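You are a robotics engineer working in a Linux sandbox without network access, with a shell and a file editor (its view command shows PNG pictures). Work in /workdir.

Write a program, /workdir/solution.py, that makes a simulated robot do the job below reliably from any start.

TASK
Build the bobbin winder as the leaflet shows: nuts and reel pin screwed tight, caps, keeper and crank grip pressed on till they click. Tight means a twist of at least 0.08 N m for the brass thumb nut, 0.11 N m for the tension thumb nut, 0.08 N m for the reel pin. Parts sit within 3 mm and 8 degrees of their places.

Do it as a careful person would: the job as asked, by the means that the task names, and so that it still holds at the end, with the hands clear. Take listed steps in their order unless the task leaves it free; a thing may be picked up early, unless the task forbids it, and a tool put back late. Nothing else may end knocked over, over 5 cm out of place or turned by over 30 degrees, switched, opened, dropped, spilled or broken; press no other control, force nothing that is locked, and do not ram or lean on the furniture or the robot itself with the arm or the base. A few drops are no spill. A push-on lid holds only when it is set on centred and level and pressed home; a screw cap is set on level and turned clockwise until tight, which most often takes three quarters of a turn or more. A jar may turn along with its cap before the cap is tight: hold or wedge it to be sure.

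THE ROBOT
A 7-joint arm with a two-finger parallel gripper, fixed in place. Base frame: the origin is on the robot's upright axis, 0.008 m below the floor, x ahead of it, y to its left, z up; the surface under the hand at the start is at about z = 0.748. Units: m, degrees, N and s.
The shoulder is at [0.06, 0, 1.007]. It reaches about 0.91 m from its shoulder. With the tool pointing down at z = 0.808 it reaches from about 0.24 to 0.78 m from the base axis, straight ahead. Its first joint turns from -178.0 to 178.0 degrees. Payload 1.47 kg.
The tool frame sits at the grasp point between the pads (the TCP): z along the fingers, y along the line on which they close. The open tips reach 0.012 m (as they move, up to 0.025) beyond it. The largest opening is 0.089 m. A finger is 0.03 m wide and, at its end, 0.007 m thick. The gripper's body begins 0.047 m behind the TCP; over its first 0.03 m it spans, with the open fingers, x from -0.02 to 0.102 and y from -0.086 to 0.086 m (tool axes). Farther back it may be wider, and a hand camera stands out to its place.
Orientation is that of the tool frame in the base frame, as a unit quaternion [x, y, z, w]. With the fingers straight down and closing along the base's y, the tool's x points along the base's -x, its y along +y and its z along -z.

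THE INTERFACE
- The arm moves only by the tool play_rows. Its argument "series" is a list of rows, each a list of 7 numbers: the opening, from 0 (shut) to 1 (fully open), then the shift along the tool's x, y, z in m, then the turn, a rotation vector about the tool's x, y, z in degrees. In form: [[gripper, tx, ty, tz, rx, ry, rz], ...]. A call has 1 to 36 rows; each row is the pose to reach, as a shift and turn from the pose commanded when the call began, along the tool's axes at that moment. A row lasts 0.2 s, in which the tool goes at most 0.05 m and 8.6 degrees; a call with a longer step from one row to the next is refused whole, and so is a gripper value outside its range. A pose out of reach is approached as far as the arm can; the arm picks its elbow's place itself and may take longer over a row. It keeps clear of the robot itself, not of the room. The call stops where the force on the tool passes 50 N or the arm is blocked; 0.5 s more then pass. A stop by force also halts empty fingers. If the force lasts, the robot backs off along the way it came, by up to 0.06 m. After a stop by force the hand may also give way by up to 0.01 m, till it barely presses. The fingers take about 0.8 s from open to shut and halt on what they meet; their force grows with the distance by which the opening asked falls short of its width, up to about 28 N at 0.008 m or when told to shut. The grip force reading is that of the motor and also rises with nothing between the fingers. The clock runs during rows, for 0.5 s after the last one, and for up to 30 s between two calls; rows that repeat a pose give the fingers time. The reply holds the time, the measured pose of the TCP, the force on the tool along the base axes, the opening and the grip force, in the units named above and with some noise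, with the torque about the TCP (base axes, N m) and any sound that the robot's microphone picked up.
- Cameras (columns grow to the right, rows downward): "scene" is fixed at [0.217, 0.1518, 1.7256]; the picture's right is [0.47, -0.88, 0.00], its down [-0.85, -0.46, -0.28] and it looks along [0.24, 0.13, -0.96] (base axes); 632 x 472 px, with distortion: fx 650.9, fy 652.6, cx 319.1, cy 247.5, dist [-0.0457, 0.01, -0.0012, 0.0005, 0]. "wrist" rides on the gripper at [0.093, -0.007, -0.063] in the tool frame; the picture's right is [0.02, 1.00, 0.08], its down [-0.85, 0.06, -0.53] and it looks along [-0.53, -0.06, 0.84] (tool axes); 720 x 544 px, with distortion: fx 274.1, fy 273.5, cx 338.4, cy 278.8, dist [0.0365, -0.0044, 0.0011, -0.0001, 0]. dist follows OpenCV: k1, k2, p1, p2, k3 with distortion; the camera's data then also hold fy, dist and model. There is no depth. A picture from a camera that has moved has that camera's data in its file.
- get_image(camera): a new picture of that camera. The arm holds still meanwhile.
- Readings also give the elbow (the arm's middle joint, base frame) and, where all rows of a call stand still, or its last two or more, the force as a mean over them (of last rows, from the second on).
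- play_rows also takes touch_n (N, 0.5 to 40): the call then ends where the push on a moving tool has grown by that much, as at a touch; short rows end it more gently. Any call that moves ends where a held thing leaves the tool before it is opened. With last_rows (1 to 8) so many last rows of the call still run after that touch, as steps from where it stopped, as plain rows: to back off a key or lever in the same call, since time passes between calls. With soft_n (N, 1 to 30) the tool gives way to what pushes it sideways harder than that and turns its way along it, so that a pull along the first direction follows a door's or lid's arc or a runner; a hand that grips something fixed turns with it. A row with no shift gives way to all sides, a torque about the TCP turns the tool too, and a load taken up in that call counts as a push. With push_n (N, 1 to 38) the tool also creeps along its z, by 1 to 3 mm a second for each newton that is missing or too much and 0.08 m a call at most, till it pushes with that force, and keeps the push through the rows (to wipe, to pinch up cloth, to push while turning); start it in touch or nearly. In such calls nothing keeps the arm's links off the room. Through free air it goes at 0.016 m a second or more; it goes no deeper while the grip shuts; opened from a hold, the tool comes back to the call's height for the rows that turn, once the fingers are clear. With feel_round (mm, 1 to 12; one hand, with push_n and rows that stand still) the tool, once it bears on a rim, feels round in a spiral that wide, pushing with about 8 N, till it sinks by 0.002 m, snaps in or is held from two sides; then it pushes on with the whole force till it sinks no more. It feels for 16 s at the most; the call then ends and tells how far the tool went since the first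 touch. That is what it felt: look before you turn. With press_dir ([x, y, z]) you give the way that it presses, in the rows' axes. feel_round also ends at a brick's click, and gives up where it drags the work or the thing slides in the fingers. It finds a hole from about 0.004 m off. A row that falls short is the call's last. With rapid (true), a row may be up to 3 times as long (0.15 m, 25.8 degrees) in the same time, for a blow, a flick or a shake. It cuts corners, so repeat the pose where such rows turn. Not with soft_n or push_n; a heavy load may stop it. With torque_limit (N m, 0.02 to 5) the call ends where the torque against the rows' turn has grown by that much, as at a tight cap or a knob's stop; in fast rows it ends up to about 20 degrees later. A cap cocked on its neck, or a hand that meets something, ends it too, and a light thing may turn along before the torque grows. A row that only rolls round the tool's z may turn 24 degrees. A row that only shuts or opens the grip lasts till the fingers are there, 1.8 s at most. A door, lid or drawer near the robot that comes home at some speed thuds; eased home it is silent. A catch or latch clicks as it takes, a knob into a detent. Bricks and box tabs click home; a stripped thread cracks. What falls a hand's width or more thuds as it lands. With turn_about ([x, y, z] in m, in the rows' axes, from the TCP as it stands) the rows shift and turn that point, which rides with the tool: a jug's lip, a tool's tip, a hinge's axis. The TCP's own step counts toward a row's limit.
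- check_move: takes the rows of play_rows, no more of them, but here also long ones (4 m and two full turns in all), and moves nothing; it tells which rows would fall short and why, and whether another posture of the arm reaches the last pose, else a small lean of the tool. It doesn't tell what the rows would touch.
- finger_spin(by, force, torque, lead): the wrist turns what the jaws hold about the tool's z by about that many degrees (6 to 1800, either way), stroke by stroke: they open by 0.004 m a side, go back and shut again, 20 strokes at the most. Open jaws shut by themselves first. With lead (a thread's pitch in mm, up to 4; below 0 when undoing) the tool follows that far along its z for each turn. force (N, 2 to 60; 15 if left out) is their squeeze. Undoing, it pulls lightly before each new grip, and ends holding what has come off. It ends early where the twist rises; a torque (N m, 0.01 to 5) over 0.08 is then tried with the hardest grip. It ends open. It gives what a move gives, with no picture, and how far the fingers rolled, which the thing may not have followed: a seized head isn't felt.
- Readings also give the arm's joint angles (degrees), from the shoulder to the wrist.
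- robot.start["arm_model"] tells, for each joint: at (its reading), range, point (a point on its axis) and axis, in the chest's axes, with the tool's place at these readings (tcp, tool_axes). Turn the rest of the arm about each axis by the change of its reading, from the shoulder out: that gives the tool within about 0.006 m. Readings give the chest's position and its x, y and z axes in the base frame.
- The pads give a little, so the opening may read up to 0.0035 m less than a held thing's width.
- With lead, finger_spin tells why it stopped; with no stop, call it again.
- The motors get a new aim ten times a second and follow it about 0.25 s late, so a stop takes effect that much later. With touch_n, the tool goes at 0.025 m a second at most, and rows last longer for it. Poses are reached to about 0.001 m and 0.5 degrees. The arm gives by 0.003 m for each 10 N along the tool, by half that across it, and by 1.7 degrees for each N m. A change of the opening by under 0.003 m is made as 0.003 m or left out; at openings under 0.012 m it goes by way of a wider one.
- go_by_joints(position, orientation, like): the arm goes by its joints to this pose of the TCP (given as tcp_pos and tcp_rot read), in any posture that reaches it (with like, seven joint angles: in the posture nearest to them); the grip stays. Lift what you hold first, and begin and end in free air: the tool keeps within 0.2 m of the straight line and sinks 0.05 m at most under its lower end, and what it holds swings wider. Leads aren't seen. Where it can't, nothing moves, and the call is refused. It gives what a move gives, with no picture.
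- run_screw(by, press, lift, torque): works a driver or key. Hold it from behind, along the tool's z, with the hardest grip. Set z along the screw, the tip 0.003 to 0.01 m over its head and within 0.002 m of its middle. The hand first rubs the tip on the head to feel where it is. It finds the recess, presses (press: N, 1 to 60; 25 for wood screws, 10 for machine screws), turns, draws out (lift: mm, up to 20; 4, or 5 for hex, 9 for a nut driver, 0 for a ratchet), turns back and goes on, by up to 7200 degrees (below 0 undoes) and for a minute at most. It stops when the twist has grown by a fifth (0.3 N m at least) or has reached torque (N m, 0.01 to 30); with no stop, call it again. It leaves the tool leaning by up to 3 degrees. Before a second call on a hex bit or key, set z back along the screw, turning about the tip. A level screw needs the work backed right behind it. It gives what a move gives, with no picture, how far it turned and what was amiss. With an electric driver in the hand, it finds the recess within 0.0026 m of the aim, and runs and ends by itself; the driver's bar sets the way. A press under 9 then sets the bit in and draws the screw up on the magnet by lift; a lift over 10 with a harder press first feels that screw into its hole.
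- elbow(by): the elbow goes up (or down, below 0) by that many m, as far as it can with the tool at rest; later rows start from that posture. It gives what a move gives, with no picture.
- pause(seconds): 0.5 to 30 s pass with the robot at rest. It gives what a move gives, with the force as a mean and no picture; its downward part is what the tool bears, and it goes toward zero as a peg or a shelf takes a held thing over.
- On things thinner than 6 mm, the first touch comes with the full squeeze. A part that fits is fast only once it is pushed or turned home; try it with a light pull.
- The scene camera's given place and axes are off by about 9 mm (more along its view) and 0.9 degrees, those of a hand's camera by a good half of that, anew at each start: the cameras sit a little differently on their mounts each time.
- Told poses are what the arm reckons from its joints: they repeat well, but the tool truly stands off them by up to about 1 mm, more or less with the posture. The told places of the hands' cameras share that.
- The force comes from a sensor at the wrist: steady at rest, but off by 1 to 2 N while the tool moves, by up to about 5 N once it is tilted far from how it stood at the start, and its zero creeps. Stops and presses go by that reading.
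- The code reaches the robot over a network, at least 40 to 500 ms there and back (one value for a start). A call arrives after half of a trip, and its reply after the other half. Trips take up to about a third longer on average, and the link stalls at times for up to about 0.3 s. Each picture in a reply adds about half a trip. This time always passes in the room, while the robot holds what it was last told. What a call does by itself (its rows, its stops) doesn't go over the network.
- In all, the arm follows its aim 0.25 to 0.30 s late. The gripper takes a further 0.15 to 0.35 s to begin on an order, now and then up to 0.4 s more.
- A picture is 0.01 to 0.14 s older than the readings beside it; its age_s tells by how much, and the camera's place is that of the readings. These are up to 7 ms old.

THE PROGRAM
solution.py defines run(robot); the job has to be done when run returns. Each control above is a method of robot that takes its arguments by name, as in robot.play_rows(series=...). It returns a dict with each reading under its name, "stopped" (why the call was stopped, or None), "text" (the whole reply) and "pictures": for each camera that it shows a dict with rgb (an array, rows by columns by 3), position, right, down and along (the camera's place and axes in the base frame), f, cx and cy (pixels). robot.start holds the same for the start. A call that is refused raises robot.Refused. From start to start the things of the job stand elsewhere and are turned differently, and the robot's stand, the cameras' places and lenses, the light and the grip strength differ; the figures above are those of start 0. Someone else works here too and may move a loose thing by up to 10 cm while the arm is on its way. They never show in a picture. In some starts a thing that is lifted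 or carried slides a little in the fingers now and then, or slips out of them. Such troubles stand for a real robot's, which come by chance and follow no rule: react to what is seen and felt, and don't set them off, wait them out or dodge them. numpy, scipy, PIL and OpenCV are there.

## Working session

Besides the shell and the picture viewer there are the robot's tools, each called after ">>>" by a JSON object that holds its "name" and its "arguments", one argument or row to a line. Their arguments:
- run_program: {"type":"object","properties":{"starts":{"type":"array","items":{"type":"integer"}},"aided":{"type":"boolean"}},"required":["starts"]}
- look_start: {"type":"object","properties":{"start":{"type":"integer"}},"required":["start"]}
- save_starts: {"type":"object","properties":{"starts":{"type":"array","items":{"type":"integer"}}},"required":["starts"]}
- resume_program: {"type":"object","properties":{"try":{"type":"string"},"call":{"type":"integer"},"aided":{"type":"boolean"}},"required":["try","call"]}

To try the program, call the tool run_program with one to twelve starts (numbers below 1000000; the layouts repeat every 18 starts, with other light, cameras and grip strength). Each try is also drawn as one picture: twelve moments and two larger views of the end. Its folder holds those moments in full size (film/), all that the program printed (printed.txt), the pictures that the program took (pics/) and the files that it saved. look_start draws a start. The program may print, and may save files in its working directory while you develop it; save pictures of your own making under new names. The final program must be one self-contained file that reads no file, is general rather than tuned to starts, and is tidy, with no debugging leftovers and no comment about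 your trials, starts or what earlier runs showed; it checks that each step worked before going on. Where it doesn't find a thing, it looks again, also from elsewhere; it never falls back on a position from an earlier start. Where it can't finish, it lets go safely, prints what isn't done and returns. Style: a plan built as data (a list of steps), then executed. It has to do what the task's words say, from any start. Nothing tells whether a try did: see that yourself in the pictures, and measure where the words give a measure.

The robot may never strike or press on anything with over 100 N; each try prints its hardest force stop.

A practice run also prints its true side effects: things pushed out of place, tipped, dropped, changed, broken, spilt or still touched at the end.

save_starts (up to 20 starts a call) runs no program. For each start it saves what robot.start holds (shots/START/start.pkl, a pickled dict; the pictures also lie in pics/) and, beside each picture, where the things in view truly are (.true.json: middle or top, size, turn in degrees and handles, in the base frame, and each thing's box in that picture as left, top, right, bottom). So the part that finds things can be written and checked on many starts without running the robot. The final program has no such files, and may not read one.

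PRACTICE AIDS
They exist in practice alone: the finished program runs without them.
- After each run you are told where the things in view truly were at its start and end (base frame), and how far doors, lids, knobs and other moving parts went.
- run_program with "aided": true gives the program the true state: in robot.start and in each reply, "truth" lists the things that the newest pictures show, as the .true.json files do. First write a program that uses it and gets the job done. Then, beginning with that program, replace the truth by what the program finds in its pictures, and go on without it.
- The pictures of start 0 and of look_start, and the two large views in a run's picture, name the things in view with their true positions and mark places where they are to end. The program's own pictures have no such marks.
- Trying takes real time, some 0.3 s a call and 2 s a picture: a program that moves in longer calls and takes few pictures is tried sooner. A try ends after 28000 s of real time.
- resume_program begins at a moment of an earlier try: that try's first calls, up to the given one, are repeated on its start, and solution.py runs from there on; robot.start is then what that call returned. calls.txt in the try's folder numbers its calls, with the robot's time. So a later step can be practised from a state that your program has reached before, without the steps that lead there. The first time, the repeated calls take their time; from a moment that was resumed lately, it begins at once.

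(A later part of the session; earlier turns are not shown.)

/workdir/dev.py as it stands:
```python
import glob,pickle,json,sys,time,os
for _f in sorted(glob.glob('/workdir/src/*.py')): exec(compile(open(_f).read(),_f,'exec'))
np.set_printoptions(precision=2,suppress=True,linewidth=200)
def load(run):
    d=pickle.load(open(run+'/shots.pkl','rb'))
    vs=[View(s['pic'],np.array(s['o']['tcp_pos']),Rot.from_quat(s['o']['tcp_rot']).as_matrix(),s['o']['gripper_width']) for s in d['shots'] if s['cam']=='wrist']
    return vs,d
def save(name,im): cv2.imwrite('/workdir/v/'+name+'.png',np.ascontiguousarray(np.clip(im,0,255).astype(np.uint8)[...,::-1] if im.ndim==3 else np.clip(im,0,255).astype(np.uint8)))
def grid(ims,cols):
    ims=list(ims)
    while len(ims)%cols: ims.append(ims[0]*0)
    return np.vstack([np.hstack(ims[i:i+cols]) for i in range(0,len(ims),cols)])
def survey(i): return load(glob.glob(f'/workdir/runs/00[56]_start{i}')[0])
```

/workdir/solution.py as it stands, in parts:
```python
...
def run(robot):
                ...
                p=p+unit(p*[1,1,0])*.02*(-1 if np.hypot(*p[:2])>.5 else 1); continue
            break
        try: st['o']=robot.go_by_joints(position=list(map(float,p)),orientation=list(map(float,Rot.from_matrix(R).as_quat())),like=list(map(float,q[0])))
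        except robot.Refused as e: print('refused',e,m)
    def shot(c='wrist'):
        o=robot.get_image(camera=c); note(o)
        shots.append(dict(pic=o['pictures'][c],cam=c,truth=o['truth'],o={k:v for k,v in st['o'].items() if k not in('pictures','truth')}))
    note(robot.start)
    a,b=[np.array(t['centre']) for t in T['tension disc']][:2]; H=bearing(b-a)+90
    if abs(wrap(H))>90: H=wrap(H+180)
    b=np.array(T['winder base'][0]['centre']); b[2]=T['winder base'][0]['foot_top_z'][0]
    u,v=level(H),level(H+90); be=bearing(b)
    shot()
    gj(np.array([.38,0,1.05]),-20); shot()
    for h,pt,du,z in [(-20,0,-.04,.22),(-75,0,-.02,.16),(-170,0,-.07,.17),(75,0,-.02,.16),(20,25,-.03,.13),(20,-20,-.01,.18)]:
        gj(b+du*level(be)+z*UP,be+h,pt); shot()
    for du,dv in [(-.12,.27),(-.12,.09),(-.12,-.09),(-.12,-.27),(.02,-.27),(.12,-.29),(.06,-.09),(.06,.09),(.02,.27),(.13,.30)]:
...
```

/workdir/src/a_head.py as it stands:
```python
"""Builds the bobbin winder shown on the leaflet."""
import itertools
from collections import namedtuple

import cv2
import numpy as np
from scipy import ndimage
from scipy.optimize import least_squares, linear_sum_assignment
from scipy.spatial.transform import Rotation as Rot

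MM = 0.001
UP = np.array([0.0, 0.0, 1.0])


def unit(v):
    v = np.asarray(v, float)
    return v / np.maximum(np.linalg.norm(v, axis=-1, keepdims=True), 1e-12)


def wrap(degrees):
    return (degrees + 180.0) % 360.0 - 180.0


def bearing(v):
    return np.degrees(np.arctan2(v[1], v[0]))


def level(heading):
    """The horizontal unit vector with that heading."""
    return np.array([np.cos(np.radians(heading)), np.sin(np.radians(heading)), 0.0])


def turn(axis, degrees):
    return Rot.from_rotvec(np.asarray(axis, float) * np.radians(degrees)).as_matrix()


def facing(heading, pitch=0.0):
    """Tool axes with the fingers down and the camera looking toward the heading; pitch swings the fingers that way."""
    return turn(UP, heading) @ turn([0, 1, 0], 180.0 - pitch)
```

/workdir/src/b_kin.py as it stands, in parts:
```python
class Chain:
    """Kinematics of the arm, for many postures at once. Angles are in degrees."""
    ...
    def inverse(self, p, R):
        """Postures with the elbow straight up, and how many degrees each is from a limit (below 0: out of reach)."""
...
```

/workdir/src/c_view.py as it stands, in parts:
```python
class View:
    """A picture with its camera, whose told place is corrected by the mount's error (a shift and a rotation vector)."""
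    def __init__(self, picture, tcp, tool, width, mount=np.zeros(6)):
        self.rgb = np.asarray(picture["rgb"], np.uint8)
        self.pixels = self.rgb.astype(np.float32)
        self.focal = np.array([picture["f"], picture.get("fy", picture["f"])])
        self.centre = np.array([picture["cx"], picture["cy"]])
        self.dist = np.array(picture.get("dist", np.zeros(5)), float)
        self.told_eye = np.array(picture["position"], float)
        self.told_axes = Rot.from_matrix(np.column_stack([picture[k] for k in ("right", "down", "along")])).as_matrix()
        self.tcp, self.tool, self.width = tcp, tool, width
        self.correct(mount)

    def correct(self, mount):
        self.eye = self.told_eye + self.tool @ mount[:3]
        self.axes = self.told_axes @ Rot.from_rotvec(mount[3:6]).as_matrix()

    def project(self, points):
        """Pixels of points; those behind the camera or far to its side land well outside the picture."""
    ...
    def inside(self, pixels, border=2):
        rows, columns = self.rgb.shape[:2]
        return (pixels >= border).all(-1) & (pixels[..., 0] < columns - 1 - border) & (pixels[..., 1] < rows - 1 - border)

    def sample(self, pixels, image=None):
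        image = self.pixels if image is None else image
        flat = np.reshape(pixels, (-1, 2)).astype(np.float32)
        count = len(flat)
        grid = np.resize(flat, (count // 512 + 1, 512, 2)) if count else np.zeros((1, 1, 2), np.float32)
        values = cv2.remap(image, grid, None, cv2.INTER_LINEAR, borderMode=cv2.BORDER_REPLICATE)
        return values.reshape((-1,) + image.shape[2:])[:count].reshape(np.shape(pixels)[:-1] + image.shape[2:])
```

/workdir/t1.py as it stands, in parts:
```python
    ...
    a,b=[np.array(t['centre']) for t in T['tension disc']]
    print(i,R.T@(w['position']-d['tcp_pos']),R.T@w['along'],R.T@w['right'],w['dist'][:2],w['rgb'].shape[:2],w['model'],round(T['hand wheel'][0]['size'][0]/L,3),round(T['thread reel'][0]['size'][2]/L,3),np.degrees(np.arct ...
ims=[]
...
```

```bash
cd /workdir; cat >> src/b_kin.py <<'E'


FULL_WIDTH = 0.0888


def tip_reach(width):
    """How far the finger tips stand beyond the TCP at that opening."""
    return np.sqrt(0.055 ** 2 - (width / 2 - 0.009) ** 2) - 0.0299


def finger_boxes(width, inner=None):
    """Boxes (low and high corner, tool frame) round the fingers as they go from that opening to the inner one."""
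    out, tip = width / 2, tip_reach(width)
    face = out if inner is None else inner / 2
    end = max(tip, tip_reach(2 * face))
    one = np.array([[[-0.016, face, tip - 0.012], [0.016, out + 0.0075, end]],
                    [[-0.016, face, tip - 0.030], [0.016, out + 0.012, end - 0.012]],
                    [[-0.016, face, tip - 0.045], [0.016, out + 0.020, end - 0.030]],
                    [[-0.016, face + 0.002, tip - 0.075], [0.016, out + 0.038, end - 0.043]],
                    [[-0.016, min(face, 0.015), -0.100], [0.016, out + 0.042, end - 0.055]]])
    return np.concatenate([one, np.sort(one * [1, -1, 1], axis=1)])
E
python3 - <<'E'
s=open('/workdir/src/c_view.py').read()
s=s.replace("""        self.correct(mount)

""","""        self.correct(mount)
        self.clear = self.beside_fingers()

""",1)
s+='''
    def beside_fingers(self):
        """A mask of the pixels that the fingers don't hide."""
        mask = np.full(self.rgb.shape[:2], 255, np.uint8)
        lattice = np.array(list(itertools.product(np.linspace(0, 1, 7), repeat=3)))
        for low, high in finger_boxes(self.width):
            pixels = self.project(self.tcp + (low + lattice * (high - low)) @ self.tool.T)
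            pixels = pixels[pixels[:, 0] > -4000]
            if len(pixels) > 2:
                cv2.fillConvexPoly(mask, cv2.convexHull(pixels.round().astype(np.int32)), 0)
        return mask

    def shows(self, pixels, border=2):
        return self.inside(pixels, border) & (self.sample(pixels, self.clear) == 255)

    def from_above(self, points):
        """The colours at these points, and which of them are in view."""
        pixels = self.project(points)
        return self.sample(pixels), self.shows(pixels)

    def across(self, points, tangents):
        """Pixels of points on a line, and the picture's directions across that line."""
        pixels = self.project(points)
        along = unit(self.project(points + 1e-4 * tangents) - pixels)
        return pixels, np.column_stack([along[:, 1], -along[:, 0]])


class Chart:
    """A level grid of points."""

    def __init__(self, middle, heading, half_sizes, cell):
        self.axes, self.cell = turn(UP, heading), cell
        self.corner = middle - self.axes @ np.r_[half_sizes, 0.0]
        self.shape = tuple(int(2 * half / cell) + 1 for half in half_sizes)
        self.points = self.point(np.moveaxis(np.indices(self.shape), 0, -1))

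    def point(self, index):
        return self.corner + self.cell * np.asarray(index, float) @ self.axes[:, :2].T

    def index(self, point):
        return (point - self.corner) @ self.axes[:, :2] / self.cell


def peaks_along(strength, offsets):
    """For each row, the offset of its highest value, between the samples, and that value (0 at a row's end)."""
    rows, best = np.arange(len(strength)), strength.argmax(1)
    k = np.clip(best, 1, len(offsets) - 2)
    before, at, after = strength[rows, k - 1], strength[rows, k], strength[rows, k + 1]
    between = np.clip(0.5 * (before - after) / np.minimum(before - 2 * at + after, -1e-9), -1, 1)
    return offsets[k] + between * (offsets[1] - offsets[0]), np.where(k == best, at, 0.0)
'''
open('/workdir/src/c_view.py','w').write(s)
E
cat > src/e_base.py <<'E'


# The winder's base, in mm at the kit's nominal size: x along the plate, z up from the plate's top.
PLATE = np.array([110.0, 42.0, 14.0])
GOLD_LINE = (106.0, 37.55)


class Base(namedtuple("Base", "top yaw scale")):
    """The middle of the plate's top, its heading, and the size of this kit against the nominal one."""

    def place(self, local):
        return self.top + self.scale * MM * np.asarray(local, float) @ turn(UP, self.yaw).T

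    @property
    def table(self):
        return self.top[2] - PLATE[2] * MM * self.scale

    def gold_line(self):
        a, b = GOLD_LINE
        long = [(x, side * b, 0, 1, 0, 0) for side in (-1, 1) for x in np.linspace(5 - a, a - 5, 50)]
        short = [(side * a, y, 0, 0, 1, 0) for side in (-1, 1) for y in np.linspace(5 - b, b - 5, 24)]
        line = np.array(long + short, float)
        return self.place(line[:, :3]), line[:, 3:] @ turn(UP, self.yaw).T


def trace_gold_line(view, base, reach):
    """Which points of the plate's gold line are found within reach pixels, where, and the directions across it."""
    pixels, normals = view.across(*base.gold_line())
    offsets = np.arange(-reach - 3, reach + 3.01, 0.5)
    colours = view.sample(pixels[:, None] + normals[:, None] * offsets[:, None])
    warm = colours @ [0.5, 0.5, -0.5]
    sides = np.maximum(np.roll(warm, 6, 1), np.roll(warm, -6, 1))
    ridge = -4 * ndimage.gaussian_filter1d(warm, 2, axis=1, order=2) * (warm > sides)
    shift, strength = peaks_along(ridge[:, 6:-6], offsets[6:-6])
    shown = view.shows(pixels, 5)
    return shown & (strength > 2.5), pixels + normals * shift[:, None], normals, shown


def fit_base(views, base, free, reaches=(10, 4, 2), mount=None):
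    """Fits the free ones of x, y, yaw, z, scale and the mount's error to the gold line.

    Gives the base, the mount's error, and for each view how many points of the line agree."""
    state = np.r_[base.top[:2], base.yaw, base.top[2], base.scale, np.zeros(6) if mount is None else mount]
    steps = np.array([MM, MM, 0.5, MM, 0.01, MM, MM, MM, 0.005, 0.005, 0.005])[:free]

    def misses(change, traces):
        x = state + np.r_[change * steps, np.zeros(11 - free)]
        points = Base(x[[0, 1, 3]], x[2], x[4]).gold_line()[0]
        for view in views if free > 5 else ():
            view.correct(x[5:])
        return [((view.project(points) - at) * normals).sum(1)[found]
                for view, (found, at, normals, _) in zip(views, traces)]

    agreeing = np.zeros(len(views))
    for reach in reaches:
        traces = [trace_gold_line(view, base, reach) for view in views]
        change = least_squares(lambda c: np.concatenate(misses(c, traces) + [0.02 * c]), np.zeros(free),
                               loss="cauchy", f_scale=reach / 6, max_nfev=15).x
        agreeing = np.array([(np.abs(miss) < 1.0).sum() for miss in misses(change, traces)])
        state[:free] += change * steps
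        base = Base(state[[0, 1, 3]], state[2], state[4])
    return base, state[5:], agreeing


def spot_base(view, middle, half_sizes, scales):
    """Searches a picture for the dark plate with its gold line, at the height of middle; None if it isn't there."""
    chart = Chart(middle, 0.0, half_sizes, 1.25 * MM)
    colours, shown = view.from_above(chart.points)
    warm = (colours @ [0.5, 0.5, -0.5]).astype(np.float32)
    ridge = cv2.morphologyEx(warm, cv2.MORPH_TOPHAT, np.ones((5, 5))) / (cv2.blur(warm, (7, 7)) + 10)
    ridge = cv2.dilate(np.clip(ridge, 0, 0.4) * shown, np.ones((3, 3)))[::3, ::3]
    grey = cv2.blur(colours, (5, 5))[::3, ::3]
    dull = (np.clip(1.5 - np.ptp(grey, axis=2) / 16, 0, 1) * (grey.max(2) < 130) * shown[::3, ::3]).astype(np.float32)
    offsets = np.moveaxis(np.indices((71, 71)) - 35.0, 0, -1) * 3.75
    found = []
    for yaw, scale in itertools.product(range(0, 180, 3), scales):
        outside = (np.abs(offsets @ turn(UP, yaw)[:2, :2]) - scale * np.array(GOLD_LINE)).max(-1)
        line, face = np.clip(1 - np.abs(outside) / 4, 0, 1), 1.0 * (outside < -7)
        score = cv2.filter2D(ridge, -1, line / line.sum() - face / face.sum(), borderType=cv2.BORDER_CONSTANT)
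        score += 0.1 * cv2.filter2D(dull, -1, face / face.sum(), borderType=cv2.BORDER_CONSTANT)
        best = np.unravel_index(score.argmax(), score.shape)
        found.append((score.max(), Base(chart.point(3 * np.array(best)), float(yaw), scale)))
    for _, base in sorted(found, key=lambda f: -f[0])[:3]:
        base, _, agreeing = fit_base([view], base, 4, (8, 4, 2))
        if agreeing[0] > 95:
            return base
    return None
E
cat > t4.py <<'E'
from dev import *
out={}
for i in range(18):
    vs,d=survey(i); B=d['truth']['winder base'][0]; t=time.time()
    b0=spot_base(vs[0],np.array([.5,0,.754]),(.3,.55),(.92,1,1.08))
    b=spot_base(vs[1],np.array([.5,0,.754]),(.3,.55),(.92,1,1.08)); t1=time.time()-t
    if b is None: print(i,'none',b0); b=b0
    if b is None: continue
    b2,m,a=fit_base(vs[2:8],b,11,(16,8,4,2))
    print(i,b0 is not None,(b2.top[:2]-B['centre'][:2])*1000,round((b2.yaw-B['yaw']+90)%180-90,1),round((b2.table-B['foot_top_z'][0])*1000,1),round(b2.scale*220-B['size'][0]*1000,1),m[:3]*1000,a,round(t1,1),round(time.time()-t-t1,1))
    if abs(wrap(b2.yaw-B['yaw']))>90: b2=b2._replace(yaw=wrap(b2.yaw+180))
    out[i]=(tuple(b2),m)
pickle.dump(out,open('cal.pkl','wb'))
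E
python3 t4.py
```

```text
0 True [0.08 0.21] 0.1 -0.4 -0.7 [-4.07  2.19  3.62] [148 142 148 147 139 148] 1.8 0.2
1 True [-0.71 -0.52] -0.0 -0.2 0.3 [  0.2   -4.63 -12.33] [148 148 120 147 145 148] 1.8 0.1
2 True [ 0.11 -0.26] 0.2 0.1 -0.9 [-2.82  2.42  1.74] [147 148 135 148 144 148] 1.7 0.1
3 True [-0.41 -0.21] 0.2 0.8 -1.2 [ 0.62 -2.96 -0.47] [148 148 148 148 142 148] 1.7 0.1
4 True [-0.26 -0.36] 0.4 -0.3 1.4 [-3.67 -0.91 -8.85] [148 146 115 148 142 148] 1.6 0.1
5 True [ 0.07 -0.15] -0.3 0.4 -0.6 [  5.88  -2.15 -10.11] [144 124 148 144 118 148] 1.6 0.1
6 True [-15.96 -16.74] 2.4 40.2 -45.7 [-23.56  49.34  29.04] [36  5 17 16 52 15] 1.6 0.3
7 True [0.5  0.16] 0.7 0.1 -0.3 [-6.09 -2.66 10.  ] [148 148 148 146 145 148] 1.6 0.2
8 False [-1.31 -0.22] 0.3 -0.6 0.5 [ 0.73  4.13 -7.9 ] [145 148 115 147 139 148] 1.8 0.2
9 True [-0.34 -0.22] 0.2 -1.2 0.1 [-0.66  0.19 -8.86] [148 148 148 148 139 148] 1.8 0.1
10 True [-0.34 -0.61] 0.2 -0.1 0.1 [ 1.61  2.95 -2.52] [148 148 148 148 144 148] 1.8 0.1
11 True [0.2  0.53] -0.2 1.2 -0.9 [-7.89 -3.04 -0.48] [148 148 148 148 146 148] 1.8 0.1
12 True [0.17 0.14] 0.0 1.2 -0.1 [-5.34  4.76  3.81] [148 141 148 141 131 148] 1.7 0.2
13 True [0.91 0.22] -0.3 1.0 -0.9 [-4.92  2.67  6.2 ] [120 147  90 148 122 148] 1.8 0.2
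14 True [-0.26 -0.18] -0.5 0.6 0.1 [ 2.13 -2.54  0.9 ] [148 148 148 148 137 148] 1.7 0.2
15 True [-0.12  0.73] -0.4 0.1 -0.2 [ 6.19 -1.43  2.55] [127 140 117 141 121 147] 1.7 0.2
16 True [-0.34  0.07] 0.0 0.5 -1.0 [-1.91  1.36  7.38] [148 148 148 148 143 148] 1.6 0.2
17 True [-0.42 -0.38] -0.2 -0.7 0.6 [-0.33 -4.35  5.65] [145 140 148 148 119 148] 1.7 0.1
```

```bash
cd /workdir; python3 - <<'E'
s=open('/workdir/src/e_base.py').read()
s=s.replace("mount=None):\n    \"\"\"Fits","mount=None, traces=None):\n    \"\"\"Fits")
s=s.replace("""        traces = [trace_gold_line(view, base, reach) for view in views]
""","""        traces = traces or [trace_gold_line(view, base, reach) for view in views]
""")
s=s.replace("""        base = Base(state[[0, 1, 3]], state[2], state[4])
    return""","""        base, traces = Base(state[[0, 1, 3]], state[2], state[4]), None
    return""")
s=s.replace("half_sizes, scales):","half_sizes, yaws, scales):").replace("product(range(0, 180, 3), scales)","product(yaws, scales)")
s+='''

def calibrate(views, base):
    """Finds the base and the camera mount's error from views of the base taken with the hand turned many ways."""
    sightings = [(view, spot_base(view, base.top, (0.17, 0.17), base.yaw + np.array([-2.5, 0, 2.5]),
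                                  np.arange(0.82, 1.2, 0.04))) for view in views]
    sightings = [(view, seen) for view, seen in sightings if seen]
    if len(sightings) < 3:
        return base, np.zeros(6), np.zeros(len(views))
    traces = [trace_gold_line(view, seen, 3) for view, seen in sightings]
    base, mount, _ = fit_base([view for view, _ in sightings], base, 11, (30, 4), traces=traces)
    for view in views:
        view.correct(mount)
    return fit_base(views, base, 11, (6, 2), mount)
'''
open('/workdir/src/e_base.py','w').write(s)
s=open('/workdir/t4.py').read()
s=s.replace("(.92,1,1.08)","range(0,180,3),(.92,1,1.08)").replace("fit_base(vs[2:8],b,11,(16,8,4,2))","calibrate(vs[2:8],b)").replace("b0=spot","b0=None and spot")
open('/workdir/t4.py','w').write(s)
E
python3 t4.py | cut -c1-110; cat >> dev.py <<'E'
def cal(i):
    d=pickle.load(open(glob.glob(f'/workdir/runs/00[56]_start{i}')[0]+'/shots.pkl','rb')); b,m=pickle.load(open('/workdir/cal.pkl','rb'))[i]
    vs=[View(s['pic'],np.array(s['o']['tcp_pos']),Rot.from_quat(s['o']['tcp_rot']).as_matrix(),s['o']['gripper_width'],m) for s in d['shots']]
    return vs,d,Base(*b)
E
cat > t5.py <<'E'
from dev import *
ims=[]
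for i in (6,16):
    vs,d,b=cal(i)
    for v in vs[18:21]:
        im=(255*(v.pixels/255)**.6).astype(np.uint8); im[cv2.morphologyEx(v.clear,cv2.MORPH_GRADIENT,np.ones((2,2)))>0]=[255,0,0]; ims.append(im[250:,40:680])
save('a',grid(ims,3))
ims=[]
for i in (13,6,5,17):
    vs,d,b=cal(i); ch=Chart(np.r_[b.top[:2],b.table]+.06*level(d['H']),d['H']+180,(.31,.46),.001)
    acc=np.zeros(ch.shape+(3,)); best=np.full(ch.shape,-1.)
    for v in vs[8:18]:
        c,s=v.from_above(ch.points); w=s/np.linalg.norm(ch.points-v.eye,axis=2); k=w>best; acc[k]=c[k]; best[k]=w[k]
    ims.append(acc)
save('b',grid(ims,2))
E
python3 t5.py
```

```text
0 False [0.08 0.21] 0.1 -0.4 -0.7 [-4.07  2.2   3.62] [148 142 148 147 139 148] 0.9 0.6
1 False [-0.71 -0.52] -0.0 -0.2 0.3 [  0.21  -4.63 -12.34] [148 148 120 147 145 148] 0.9 0.7
2 False [ 0.11 -0.26] 0.2 0.1 -0.9 [-2.82  2.42  1.74] [147 148 135 148 144 148] 0.8 0.6
3 False [-0.41 -0.21] 0.2 0.8 -1.2 [ 0.62 -2.96 -0.48] [148 148 148 148 141 148] 0.8 0.6
4 False [-0.26 -0.36] 0.4 -0.3 1.4 [-3.67 -0.91 -8.85] [148 146 115 148 142 148] 0.8 0.6
5 False [ 0.07 -0.15] -0.3 0.4 -0.6 [  5.88  -2.15 -10.12] [144 124 148 143 117 148] 0.8 0.6
6 False [0.03 0.14] 0.5 1.3 -1.2 [-3.36 -0.77 11.84] [148 143 148 140 117 148] 0.8 0.7
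7 False [0.5  0.16] 0.7 0.1 -0.3 [-6.09 -2.66 10.  ] [148 148 148 146 145 148] 0.8 0.6
8 False [-1.3  -0.22] 0.3 -0.6 0.5 [ 0.73  4.14 -7.91] [144 148 115 147 139 148] 0.8 0.6
9 False [-0.34 -0.22] 0.2 -1.2 0.1 [-0.66  0.19 -8.86] [148 148 148 148 139 148] 0.8 0.6
10 False [-0.34 -0.61] 0.2 -0.1 0.1 [ 1.61  2.95 -2.52] [148 148 148 148 144 148] 0.9 0.7
11 False [0.2  0.53] -0.2 1.2 -0.9 [-7.89 -3.04 -0.48] [148 148 148 148 146 148] 0.9 0.7
12 False [0.17 0.14] 0.0 1.2 -0.1 [-5.35  4.76  3.8 ] [148 141 148 141 131 148] 0.9 0.7
13 False [0.91 0.22] -0.3 1.1 -0.9 [-4.92  2.67  6.21] [121 147  90 148 122 148] 0.9 0.8
14 False [-0.25 -0.18] -0.5 0.5 0.1 [ 2.14 -2.54  0.9 ] [148 148 148 148 137 148] 0.9 0.7
15 False [-0.11  0.73] -0.4 0.1 -0.2 [ 6.18 -1.43  2.55] [127 140 117 141 120 147] 1.0 0.7
16 False [-0.34  0.07] 0.0 0.5 -1.0 [-1.91  1.36  7.38] [148 148 148 148 144 148] 0.9 0.7
17 False [-0.42 -0.38] -0.2 -0.7 0.6 [-0.33 -4.35  5.65] [145 140 148 148 120 148] 0.8 0.6
```

View /workdir/v/a.png

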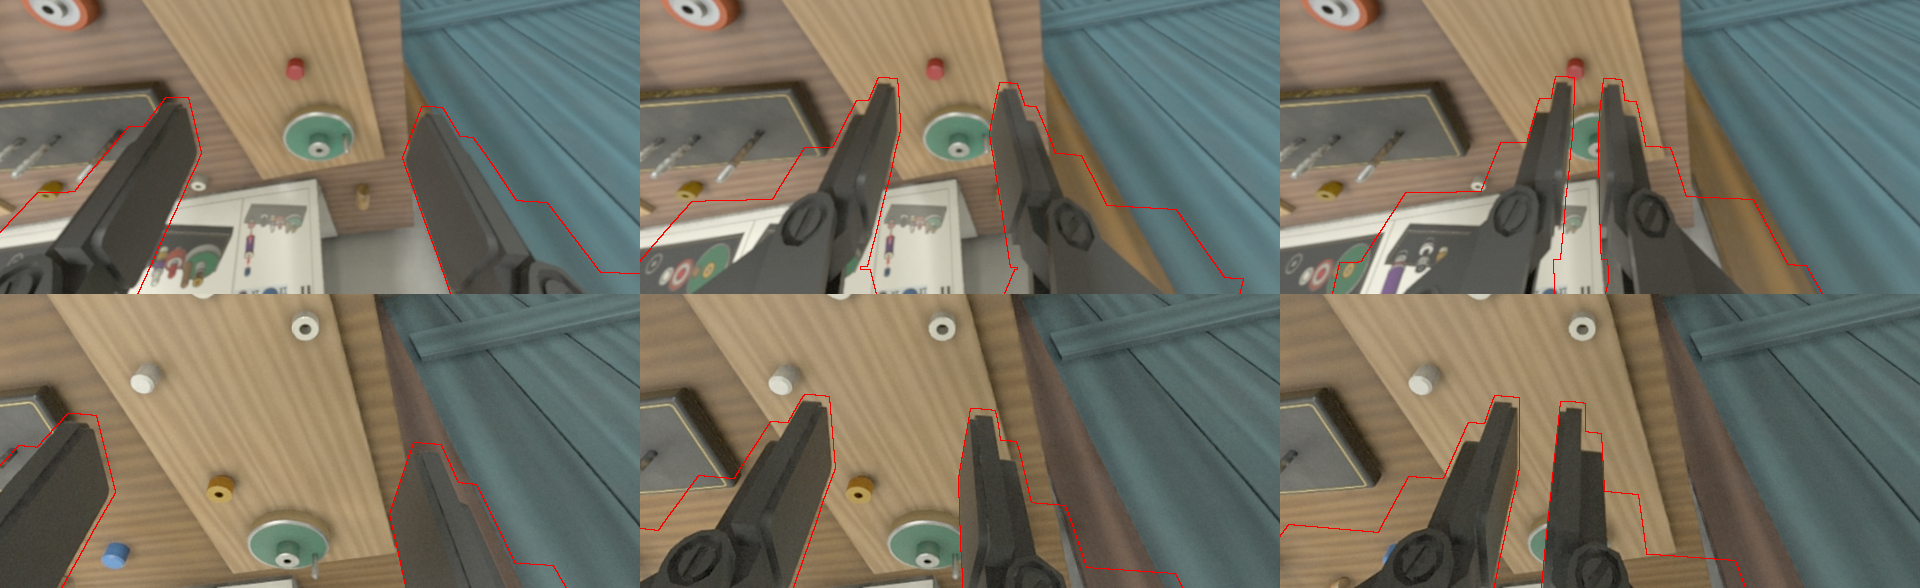

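View /workdir/v/b.png

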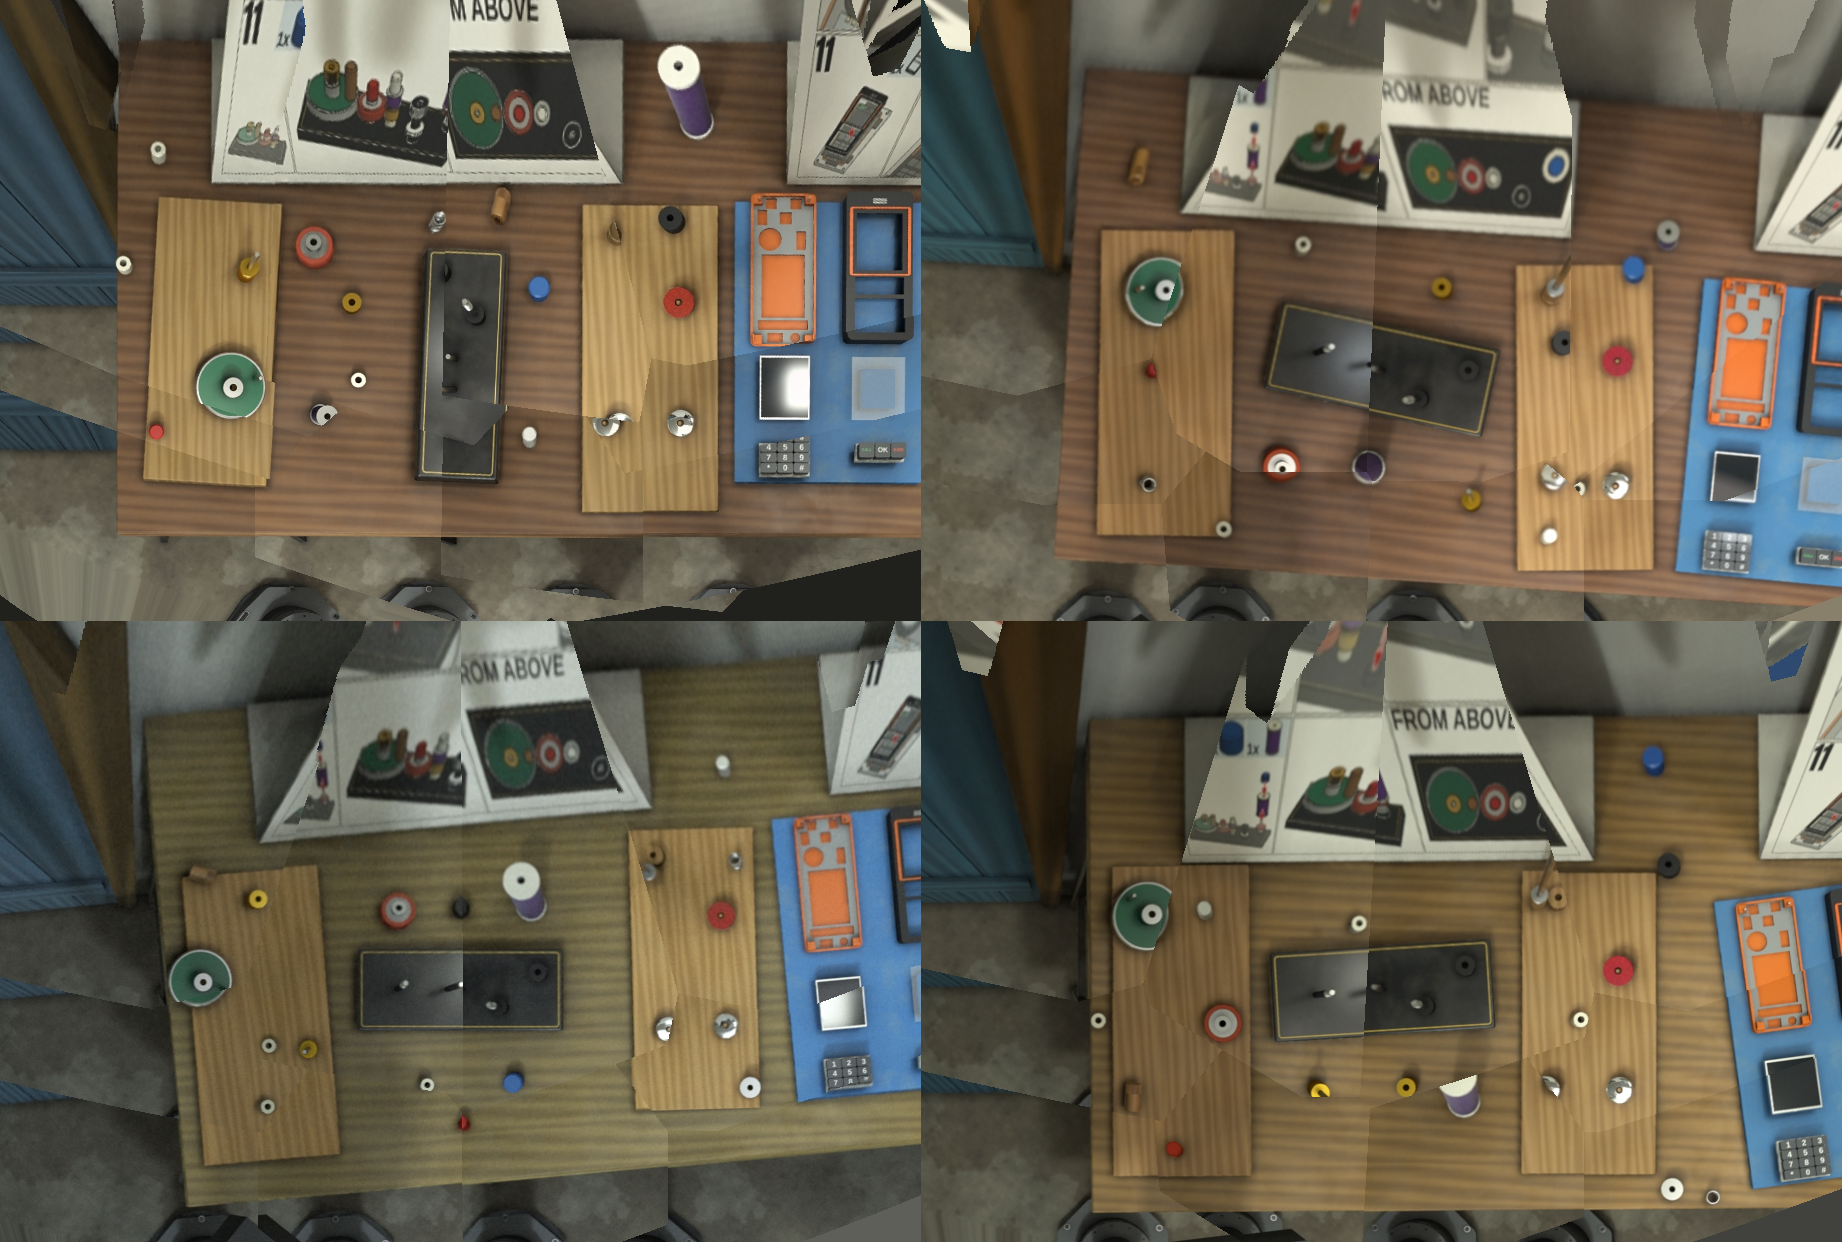

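```bash
cd /workdir
cat > src/d_shape.py <<'E'


class Shape:
    """A turned part: its section as (radius, height, finish) in mm, from its underside outward, up and over the top."""

    def __init__(self, *section):
        self.corners = np.array([row[:2] for row in section], float)
        self.finishes = [row[2] for row in section[1:]]
        self.sides = np.diff(self.corners, axis=0)
        self.normals = unit(self.sides[:, ::-1] * [1, -1])
        self.radius, self.height = self.corners.max(0)

    def hits(self, starts, directions):
        """For each ray and each face, the distance at which it meets the face (infinite if it doesn't)."""
        p, v = starts[:, None], directions[:, None]
        outward, upward = self.normals.T
        gap = (self.normals * self.corners[:-1]).sum(1) - upward * p[..., 2]
        slope = upward * v[..., 2]
        a = outward ** 2 * (v[..., :2] ** 2).sum(-1) - slope ** 2
        b = outward ** 2 * (p * v)[..., :2].sum(-1) + gap * slope
        c = outward ** 2 * (p[..., :2] ** 2).sum(-1) - gap ** 2
        root = np.sqrt(np.maximum(b * b - a * c, 0))
        t = np.stack([-b - root, -b + root]) / np.where(np.abs(a) < 1e-12, 1e-12, a)
        r = np.hypot(p[..., 0] + t * v[..., 0], p[..., 1] + t * v[..., 1]) - self.corners[:-1, 0]
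        z = p[..., 2] + t * v[..., 2] - self.corners[:-1, 1]
        along = (r * self.sides[:, 0] + z * self.sides[:, 1]) / (self.sides ** 2).sum(1)
        met = (np.abs(r * outward + z * upward) < 1e-3) & (along >= 0) & (along <= 1) & (t > 0.3)
        return np.where(met, t, np.inf).min(0)

    def in_sight(self, points, eye):
        return np.isinf(self.hits(points, unit(eye - points))).all(1)

    def edges(self, eye):
        """Points and directions of the edges seen from an eye in the plane y = 0."""
        counts = np.clip(4 * self.corners[1:-1, 0], 8, 56).astype(int)
        k = np.repeat(np.arange(1, len(self.corners) - 1), counts)
        angle = np.concatenate([(np.arange(n) + 0.5) * 2 * np.pi / n for n in counts])
        r, z = self.corners[k].T
        toward = np.column_stack([eye[0] * np.cos(angle) - r, eye[2] - z])
        before, after = (self.normals[k - 1] * toward).sum(1) > 0, (self.normals[k] * toward).sum(1) > 0
        finishes = np.array(self.finishes)
        sharp = ((self.normals[k - 1] * self.normals[k]).sum(1) < 0.6) | (finishes[k - 1] != finishes[k])
        drawn = (before != after) | (before & sharp)
        points = [np.column_stack([r * np.cos(angle), r * np.sin(angle), z])[drawn]]
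        tangents = [np.column_stack([-np.sin(angle), np.cos(angle), 0 * z])[drawn]]
        for corner, side, (outward, upward) in zip(self.corners, self.sides, self.normals):
            cosine = (corner[0] - upward * (eye[2] - corner[1]) / max(outward, 0.1)) / max(eye[0], 1e-6)
            if outward > 0.9 and abs(cosine) < 1 and side[1] > 2.5:
                n = int(np.clip(side[1] * eye[0] / np.linalg.norm(eye) / 1.3, 1, 24))
                r, z = (corner + side * ((np.arange(n) + 0.5) / n)[:, None]).T
                for sine in np.sqrt(1 - cosine ** 2) * np.array([-1, 1]):
                    points.append(np.column_stack([r * cosine, r * sine, z]))
                    tangents.append(np.tile(unit([side[0] * cosine, side[0] * sine, side[1]]), (n, 1)))
        points, tangents = np.vstack(points), np.vstack(tangents)
        seen = self.in_sight(points, eye)
        return points[seen], tangents[seen]

    def faces(self, eye):
        """Points spread evenly over what is seen from the eye, and the face that each lies on."""
        middle = np.array([0, 0, self.height / 2])
        toward = unit(eye - middle)
        rise = np.array([-toward[2], 0, toward[0]])
        half = self.radius * abs(toward[2]) + self.height / 2 * toward[0]
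        pitch = np.sqrt(half * self.radius) / 6
        a, b = np.meshgrid(np.arange(pitch / 2 - half, half, pitch), np.arange(pitch / 2 - self.radius, self.radius, pitch))
        rays = unit(middle + np.outer(a, rise) + np.outer(b, [0, 1, 0]) - eye)
        distances = self.hits(np.tile(eye, (len(rays), 1)), rays)
        met = np.isfinite(distances).any(1)
        return eye + rays[met] * distances[met].min(1)[:, None], distances[met].argmin(1)


def ring(bore, radius, height, finish):
    return Shape((bore, 2), (bore, 0, "bore"), (radius, 0, finish), (radius, height, finish), (bore, height, finish),
                 (bore, 2, "bore"))


def cap(bore, radius, height, chamfer, finish):
    return Shape((0, 7), (bore, 7, "bore"), (bore, 0, "bore"), (radius, 0, finish), (radius, height - 1.1 * chamfer, finish),
                 (radius - chamfer, height, finish), (0, height, finish))


SHAPES = {
    "spacer collar": ring(3.2, 7, 8, "white"),
    "spindle pulley": Shape((0, 9), (2.7, 9, "bore"), (2.7, 0, "bore"), (9, 0, "brass"), (9, 11, "brass"),
                            (2.5, 11, "brass"), (2.5, 32, "steel"), (0, 32, "steel")),
    "idler wheel": Shape((2.7, 2), (2.7, 0, "bore"), (13, 0, "steel"), (16.5, 0, "orange"), (18, 2, "orange"),
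                         (18, 8, "orange"), (16.5, 10, "orange"), (13, 10, "orange"), (6.5, 10, "steel"),
                         (6.5, 14, "steel"), (2.7, 14, "steel"), (2.7, 2, "bore")),
    "hand wheel": Shape((3.2, 2), (3.2, 0, "bore"), (32, 0, "steel"), (32, 8, "steel"), (30, 9, "steel"), (9, 9, "green"),
                        (9, 17, "steel"), (3.2, 17, "steel"), (3.2, 2, "bore")),
    "idler cap": cap(2.5, 7, 12, 1.2, "red"),
    "brass thumb nut": ring(2.8, 9, 11, "brass"),
    "crank grip": cap(2.5, 7, 26, 1.2, "wood"),
    "bobbin": Shape((3, 2), (3, 0, "bore"), (10.2, 0, "steel"), (10.2, 1, "steel"), (8.5, 1, "steel"), (8.5, 10.7, "purple"),
                    (10.2, 10.7, "steel"), (10.2, 11.7, "steel"), (3, 11.7, "steel"), (3, 2, "bore")),
    "bobbin keeper": cap(2.5, 6.4, 12.8, 1.0, "white"),
    "tension disc": ring(3, 12.1, 3, "steel"),
    "tension spring": ring(4.6, 6.3, 12, "steel"),
    "tension thumb nut": ring(2.8, 11, 10.5, "black"),
    "reel pin": Shape((0, 0), (2.5, 0, "steel"), (2.5, 8, "steel"), (6.5, 8, "steel"), (6.5, 16, "steel"), (2.5, 16, "steel"),
                      (2.5, 76, "steel"), (0, 76, "steel")),
    "felt washer": ring(3, 14, 4, "red"),
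    "thread reel": Shape((3.2, 2), (3.2, 0, "bore"), (16, 0, "white"), (16, 2.5, "white"), (14.5, 2.5, "white"),
                         (14.5, 44.5, "purple"), (16, 44.5, "white"), (16, 47, "white"), (3.2, 47, "white"), (3.2, 2, "bore")),
    "reel cap": cap(2.5, 10, 12, 1.2, "blue"),
}


class Body(namedtuple("Body", "name foot axis scale")):
    """A part at a place: the middle of its underside and the direction of its top."""

    @property
    def shape(self):
        return SHAPES[self.name]

    @property
    def radius(self):
        return self.shape.radius * MM * self.scale

    @property
    def height(self):
        return self.shape.height * MM * self.scale

    @property
    def middle(self):
        return self.foot + self.axis * self.height / 2

    @property
    def tilt(self):
        return np.degrees(np.arccos(np.clip(self.axis[2], -1, 1)))

    def posed(self, middle, axis=None):
        axis = self.axis if axis is None else unit(axis)
        return self._replace(foot=middle - axis * self.height / 2, axis=axis)

    def seen_from(self, eye):
        """The part's axes, turned toward the eye, and the eye in them in nominal mm."""
        side = unit(np.cross(self.axis, eye - self.foot + [1e-7, 2e-7, 0]))
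        axes = np.column_stack([np.cross(side, self.axis), side, self.axis])
        return axes, (eye - self.foot) @ axes / (MM * self.scale)

    def edges(self, eye):
        axes, local_eye = self.seen_from(eye)
        points, tangents = self.shape.edges(local_eye)
        return self.foot + MM * self.scale * points @ axes.T, tangents @ axes.T

    def faces(self, eye):
        axes, local_eye = self.seen_from(eye)
        points, faces = self.shape.faces(local_eye)
        return self.foot + MM * self.scale * points @ axes.T, faces


def trace_edges(view, body, reach):
    """The body's edge points that are in view, the directions across them, and how far off and how strong the edges are."""
    points, tangents = body.edges(view.eye)
    pixels, normals = view.across(points, tangents)
    shown = view.shows(pixels, 4)
    points, pixels, normals = points[shown], pixels[shown], normals[shown]
    offsets = np.arange(-reach - 1.5, reach + 1.51, 0.5)
    colours = np.sqrt(view.sample(pixels[:, None] + normals[:, None] * offsets[:, None]) + 10)
    slope = np.linalg.norm(colours[:, 4:] + colours[:, 3:-1] - colours[:, 1:-3] - colours[:, :-4], axis=2) / 3
    offsets = offsets[2:-2]
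    crest = slope >= ndimage.maximum_filter1d(slope, 3, axis=1)
    chosen = (slope * crest * np.exp(-(offsets / reach) ** 2)).argmax(1)
    shift, strength = peaks_along(slope * (np.abs(np.arange(len(offsets)) - chosen[:, None]) <= 1), offsets)
    return points, normals, shift, strength


def fit_body(views, body, shifts, turns=(), reaches=(3, 2, 1.5)):
    """Shifts a body along, and turns it about, the given vectors till its edges lie on those in the pictures.

    A vector's length tells how far off the body may be that way."""
    shifts, turns = np.reshape(shifts, (-1, 3)), np.reshape(turns, (-1, 3))
    total = np.zeros(len(shifts) + len(turns))
    for reach in reaches:
        rows, misses, weights = [np.zeros((0, len(total)))], [[]], [[]]
        for view in views:
            points, normals, miss, strength = trace_edges(view, body, reach)
            moves = np.concatenate([shifts[:, None] + 0 * points, np.cross(turns[:, None], points - body.middle)])
            rows.append(((view.project(points + 0.01 * moves) - view.project(points)) * normals).sum(-1).T / 0.01)
            misses.append(miss)
            weights.append(np.clip(strength / 0.8, 0, 1) ** 2)
        rows, misses, weights = np.vstack(rows), np.concatenate(misses), np.concatenate(weights)
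        change = np.zeros(len(total))
        for _ in range(5):
            weighted = rows.T * weights / (1 + ((misses - rows @ change) / (0.35 * reach)) ** 2)
            change = np.linalg.solve(weighted @ rows + 2 * np.eye(len(total)), weighted @ misses - 2 * total)
        total += change
        body = body.posed(body.middle + change[:len(shifts)] @ shifts,
                          Rot.from_rotvec(change[len(shifts):] @ turns).apply(body.axis))
    return body
E
cat >> dev.py <<'E'
def crop(v,body,size=220,draw=True,pad=1.25,gamma=.8,others=()):
    """upright virtual close-up of a body"""
    m=body.middle; f=unit(m-v.eye); r=unit(np.cross(f,UP+1e-3*v.axes[:,1])); d=np.cross(f,r); h=np.hypot(body.radius,body.height/2)*pad+.002
    a=(np.arange(size)+.5)/size*2-1; P=m+h*(a[None,:,None]*r+a[:,None,None]*d)
    im=cv2.remap(v.rgb,v.project(P).astype(np.float32),None,cv2.INTER_CUBIC); im=(255*(im/255.)**gamma).astype(np.uint8)
    if draw:
        for b,col in zip([body,*others],[(0,255,0),(255,0,255),(0,255,255),(255,255,0)]*3):
            p,_=b.edges(v.eye); p=p[v.shows(v.project(p))]; q=p-v.eye; q=v.eye+q*((m-v.eye)@f/(q@f))[:,None]-m
            for x,y in zip(q@r,q@d): cv2.circle(im,(int((x/h+1)*size/2),int((y/h+1)*size/2)),1,col,-1)
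    return im
def label(im,t,y=12):
    im=np.ascontiguousarray(im); cv2.putText(im,str(t),(2,y),0,.4,(0,0,0),3); cv2.putText(im,str(t),(2,y),0,.4,(255,255,0),1); return im
def nearest(vs,p,n):
    return sorted([v for v in vs if v.shows(v.project(p[None]),25)[0]],key=lambda v:np.linalg.norm(v.eye-p))[:n]
E
cat > x_run.py <<'E'

import pickle
def run(robot):
    ch=Chain(robot.start); st={'o':robot.start,'g':1.0}; shots=[]
    def gj(p,h,pt=0):
        R=facing(h,pt); q,m=ch.inverse(p,R)
        if m[0]<2: return False
        try: st['o']=robot.go_by_joints(position=list(map(float,p)),orientation=list(map(float,Rot.from_matrix(R).as_quat())),like=list(map(float,q[0])))
        except robot.Refused as e: print('refused',e,m); return False
        return True
    def dz(z):
        R=Rot.from_quat(st['o']['tcp_rot']).as_matrix(); d=R.T@UP*z
        st['o']=robot.play_rows(series=[[1,*map(float,d*min(k,4)/4),0,0,0] for k in range(1,7)])
    def shot(c='wrist'):
        o=robot.get_image(camera=c)
        shots.append(dict(pic=o['pictures'][c],cam=c,o={k:v for k,v in st['o'].items() if k not in('pictures','truth')}))
    for x,y,h,z,pt in [(.467,.29,56,.105,25),(.42,.325,56,.105,30),(.51,.26,56,.105,30),(.467,.29,-34,.1,20),(.467,.29,146,.1,20),(.36,.48,75,.08,30),(.36,.48,0,.08,10),(.325,.232,-40,.07,30),(.322,.308,120,.07,30),(.261,.319,130,.06,30),(.35,.2,-40,.06,30),(.41,.22,-30,.06,30),(.46,.144,-40,.06,30),(.40,.10,-50,.06,30),(.524,.107,-30,.07,30),(.661,.137,-10,.08,25),(.62,.22,60,.14,30),(.6,.27,-40,.11,30),(.42,.57,70,.07,25)]:
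        if gj(np.array([x,y,.748+z+.12])+0.02*level(h),h,pt): dz(-.12); shot(); dz(.12)
    pickle.dump(dict(shots=shots),open('shots.pkl','wb'))
E
cat src/a_head.py src/b_kin.py x_run.py > solution.py
```

```text
(no output)
```

>>> {"name": "run_program", "arguments": {
  "starts": [0]
}}

```text
start 0: the program ran to its end; ended at 149 s after 76 calls; force stops 1, the hardest at 50 N; side effects: none; picture: runs/007_start0/film.png
truly, at the start (base frame, m): winder base middle [0.467, 0.29, 0.774], turned -34.0 degrees; spacer collar middle [0.394, 0.24, 0.752], turned -127.0 degrees; spacer collar middle [0.491, 0.424, 0.752], turned 7.0 degrees; spacer collar middle [0.485, 0.377, 0.752], turned 163.0 degrees; hand wheel middle [0.348, 0.512, 0.767], turned -33.0 degrees; idler wheel middle [0.379, 0.446, 0.761], turned -25.0 degrees; spindle pulley middle [0.325, 0.232, 0.764], turned 177.0 degrees; bobbin middle [0.322, 0.308, 0.754], turned -35.0 degrees; tension disc middle [0.524, 0.107, 0.763], turned 135.0 degrees; tension disc middle [0.572, 0.056, 0.763], turned -34.0 degrees; tension spring middle [0.46, 0.144, 0.754], turned 15.0 degrees; felt washer middle [0.661, 0.137, 0.763], turned -36.0 degrees; thread reel middle [0.564, 0.326, 0.772], turned -66.0 degrees; brass thumb nut middle [0.444, 0.605, 0.753], turned -54.0 degrees; crank grip middle [0.614, 0.28, 0.755], turned 136.0 degrees; idler cap middle [0.261, 0.319, 0.76], turned 96.0 degrees
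truly, at the end (base frame, m): winder base middle [0.467, 0.29, 0.774], turned -34.0 degrees; spacer collar middle [0.394, 0.24, 0.752], turned -127.0 degrees; spacer collar middle [0.491, 0.424, 0.752], turned 7.0 degrees; spacer collar middle [0.485, 0.377, 0.752], turned 163.0 degrees; tension disc middle [0.524, 0.107, 0.763], turned 135.0 degrees; tension disc middle [0.571, 0.055, 0.763], turned -34.0 degrees; tension spring middle [0.46, 0.144, 0.754], turned 15.0 degrees; felt washer middle [0.66, 0.136, 0.763], turned -36.0 degrees; thread reel middle [0.564, 0.326, 0.772], turned -66.0 degrees; brass thumb nut middle [0.444, 0.605, 0.753], turned -54.0 degrees; crank grip middle [0.614, 0.28, 0.755], turned 136.0 degrees; tension thumb nut middle [0.42, 0.205, 0.753], turned 103.0 degrees; reel pin middle [0.661, 0.232, 0.794], turned -46.0 degrees; reel cap middle [0.397, 0.116, 0.754], turned -19.0 degrees; winder leaflet middle [0.61, 0.439, 0.891], turned -52.0 degrees; winder parts board middle [0.308, 0.434, 0.751], turned -51.0 degrees
```

```bash
cd /workdir; cat > t6.py <<'E'
from dev import *
vs,d,b=cal(0); m=pickle.load(open('cal.pkl','rb'))[0][1]
v2,_=load('runs/007_start0'); v3,_=load('runs/003_start0')
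for v in v2+v3: v.correct(m)
b,m,a=fit_base(vs[2:8]+v3[1:15]+v2[:5],b,11,(4,2),m); print(b,m*1000,a)
al=vs[2:]+v2+v3[1:15]
for v in al: v.correct(m); v.clear=v.beside_fingers()
pickle.dump((tuple(b),m),open('cal0.pkl','wb'))
ch=Chart(np.r_[b.top[:2],b.table+.01],0,(.3,.35),.001)
acc=np.zeros(ch.shape+(3,)); best=np.full(ch.shape,-1.)
for v in vs[8:18]:
    c,s=v.from_above(ch.points); w=s/np.linalg.norm(ch.points-v.eye,axis=2); k=w>best; acc[k]=c[k]; best[k]=w[k]
print(ch.corner)
ims=[]
for v in v2[:3]:
  for y in (0,):
    X,Z=np.meshgrid(np.arange(-90,110,1/6),np.arange(45,-5,-1/6)); im=v.sample(v.project(b.place(np.stack([X,X*0+y,Z],-1))))
    im=255*(im/255)**.6; im[:,::60]=[0,255,0]; im[30::60]=[0,255,0]; ims.append(im)
a=np.vstack(ims); save('a',np.hstack([a,np.pad(acc,((0,a.shape[0]-acc.shape[0]),(0,0),(0,0)))]))
E
python3 t6.py
```

```text
Base(top=array([0.47, 0.29, 0.76]), yaw=np.float64(-34.06520912498109), scale=np.float64(1.0321130750222114)) [-4.48  2.14  2.55 -4.04 10.46 -6.09] [146 142 148 147 141 148 146 148 127 103 108 102 148 136 148 146 114 105 125 106 145 114 110  99  98]
[ 0.17 -0.06  0.76]
```

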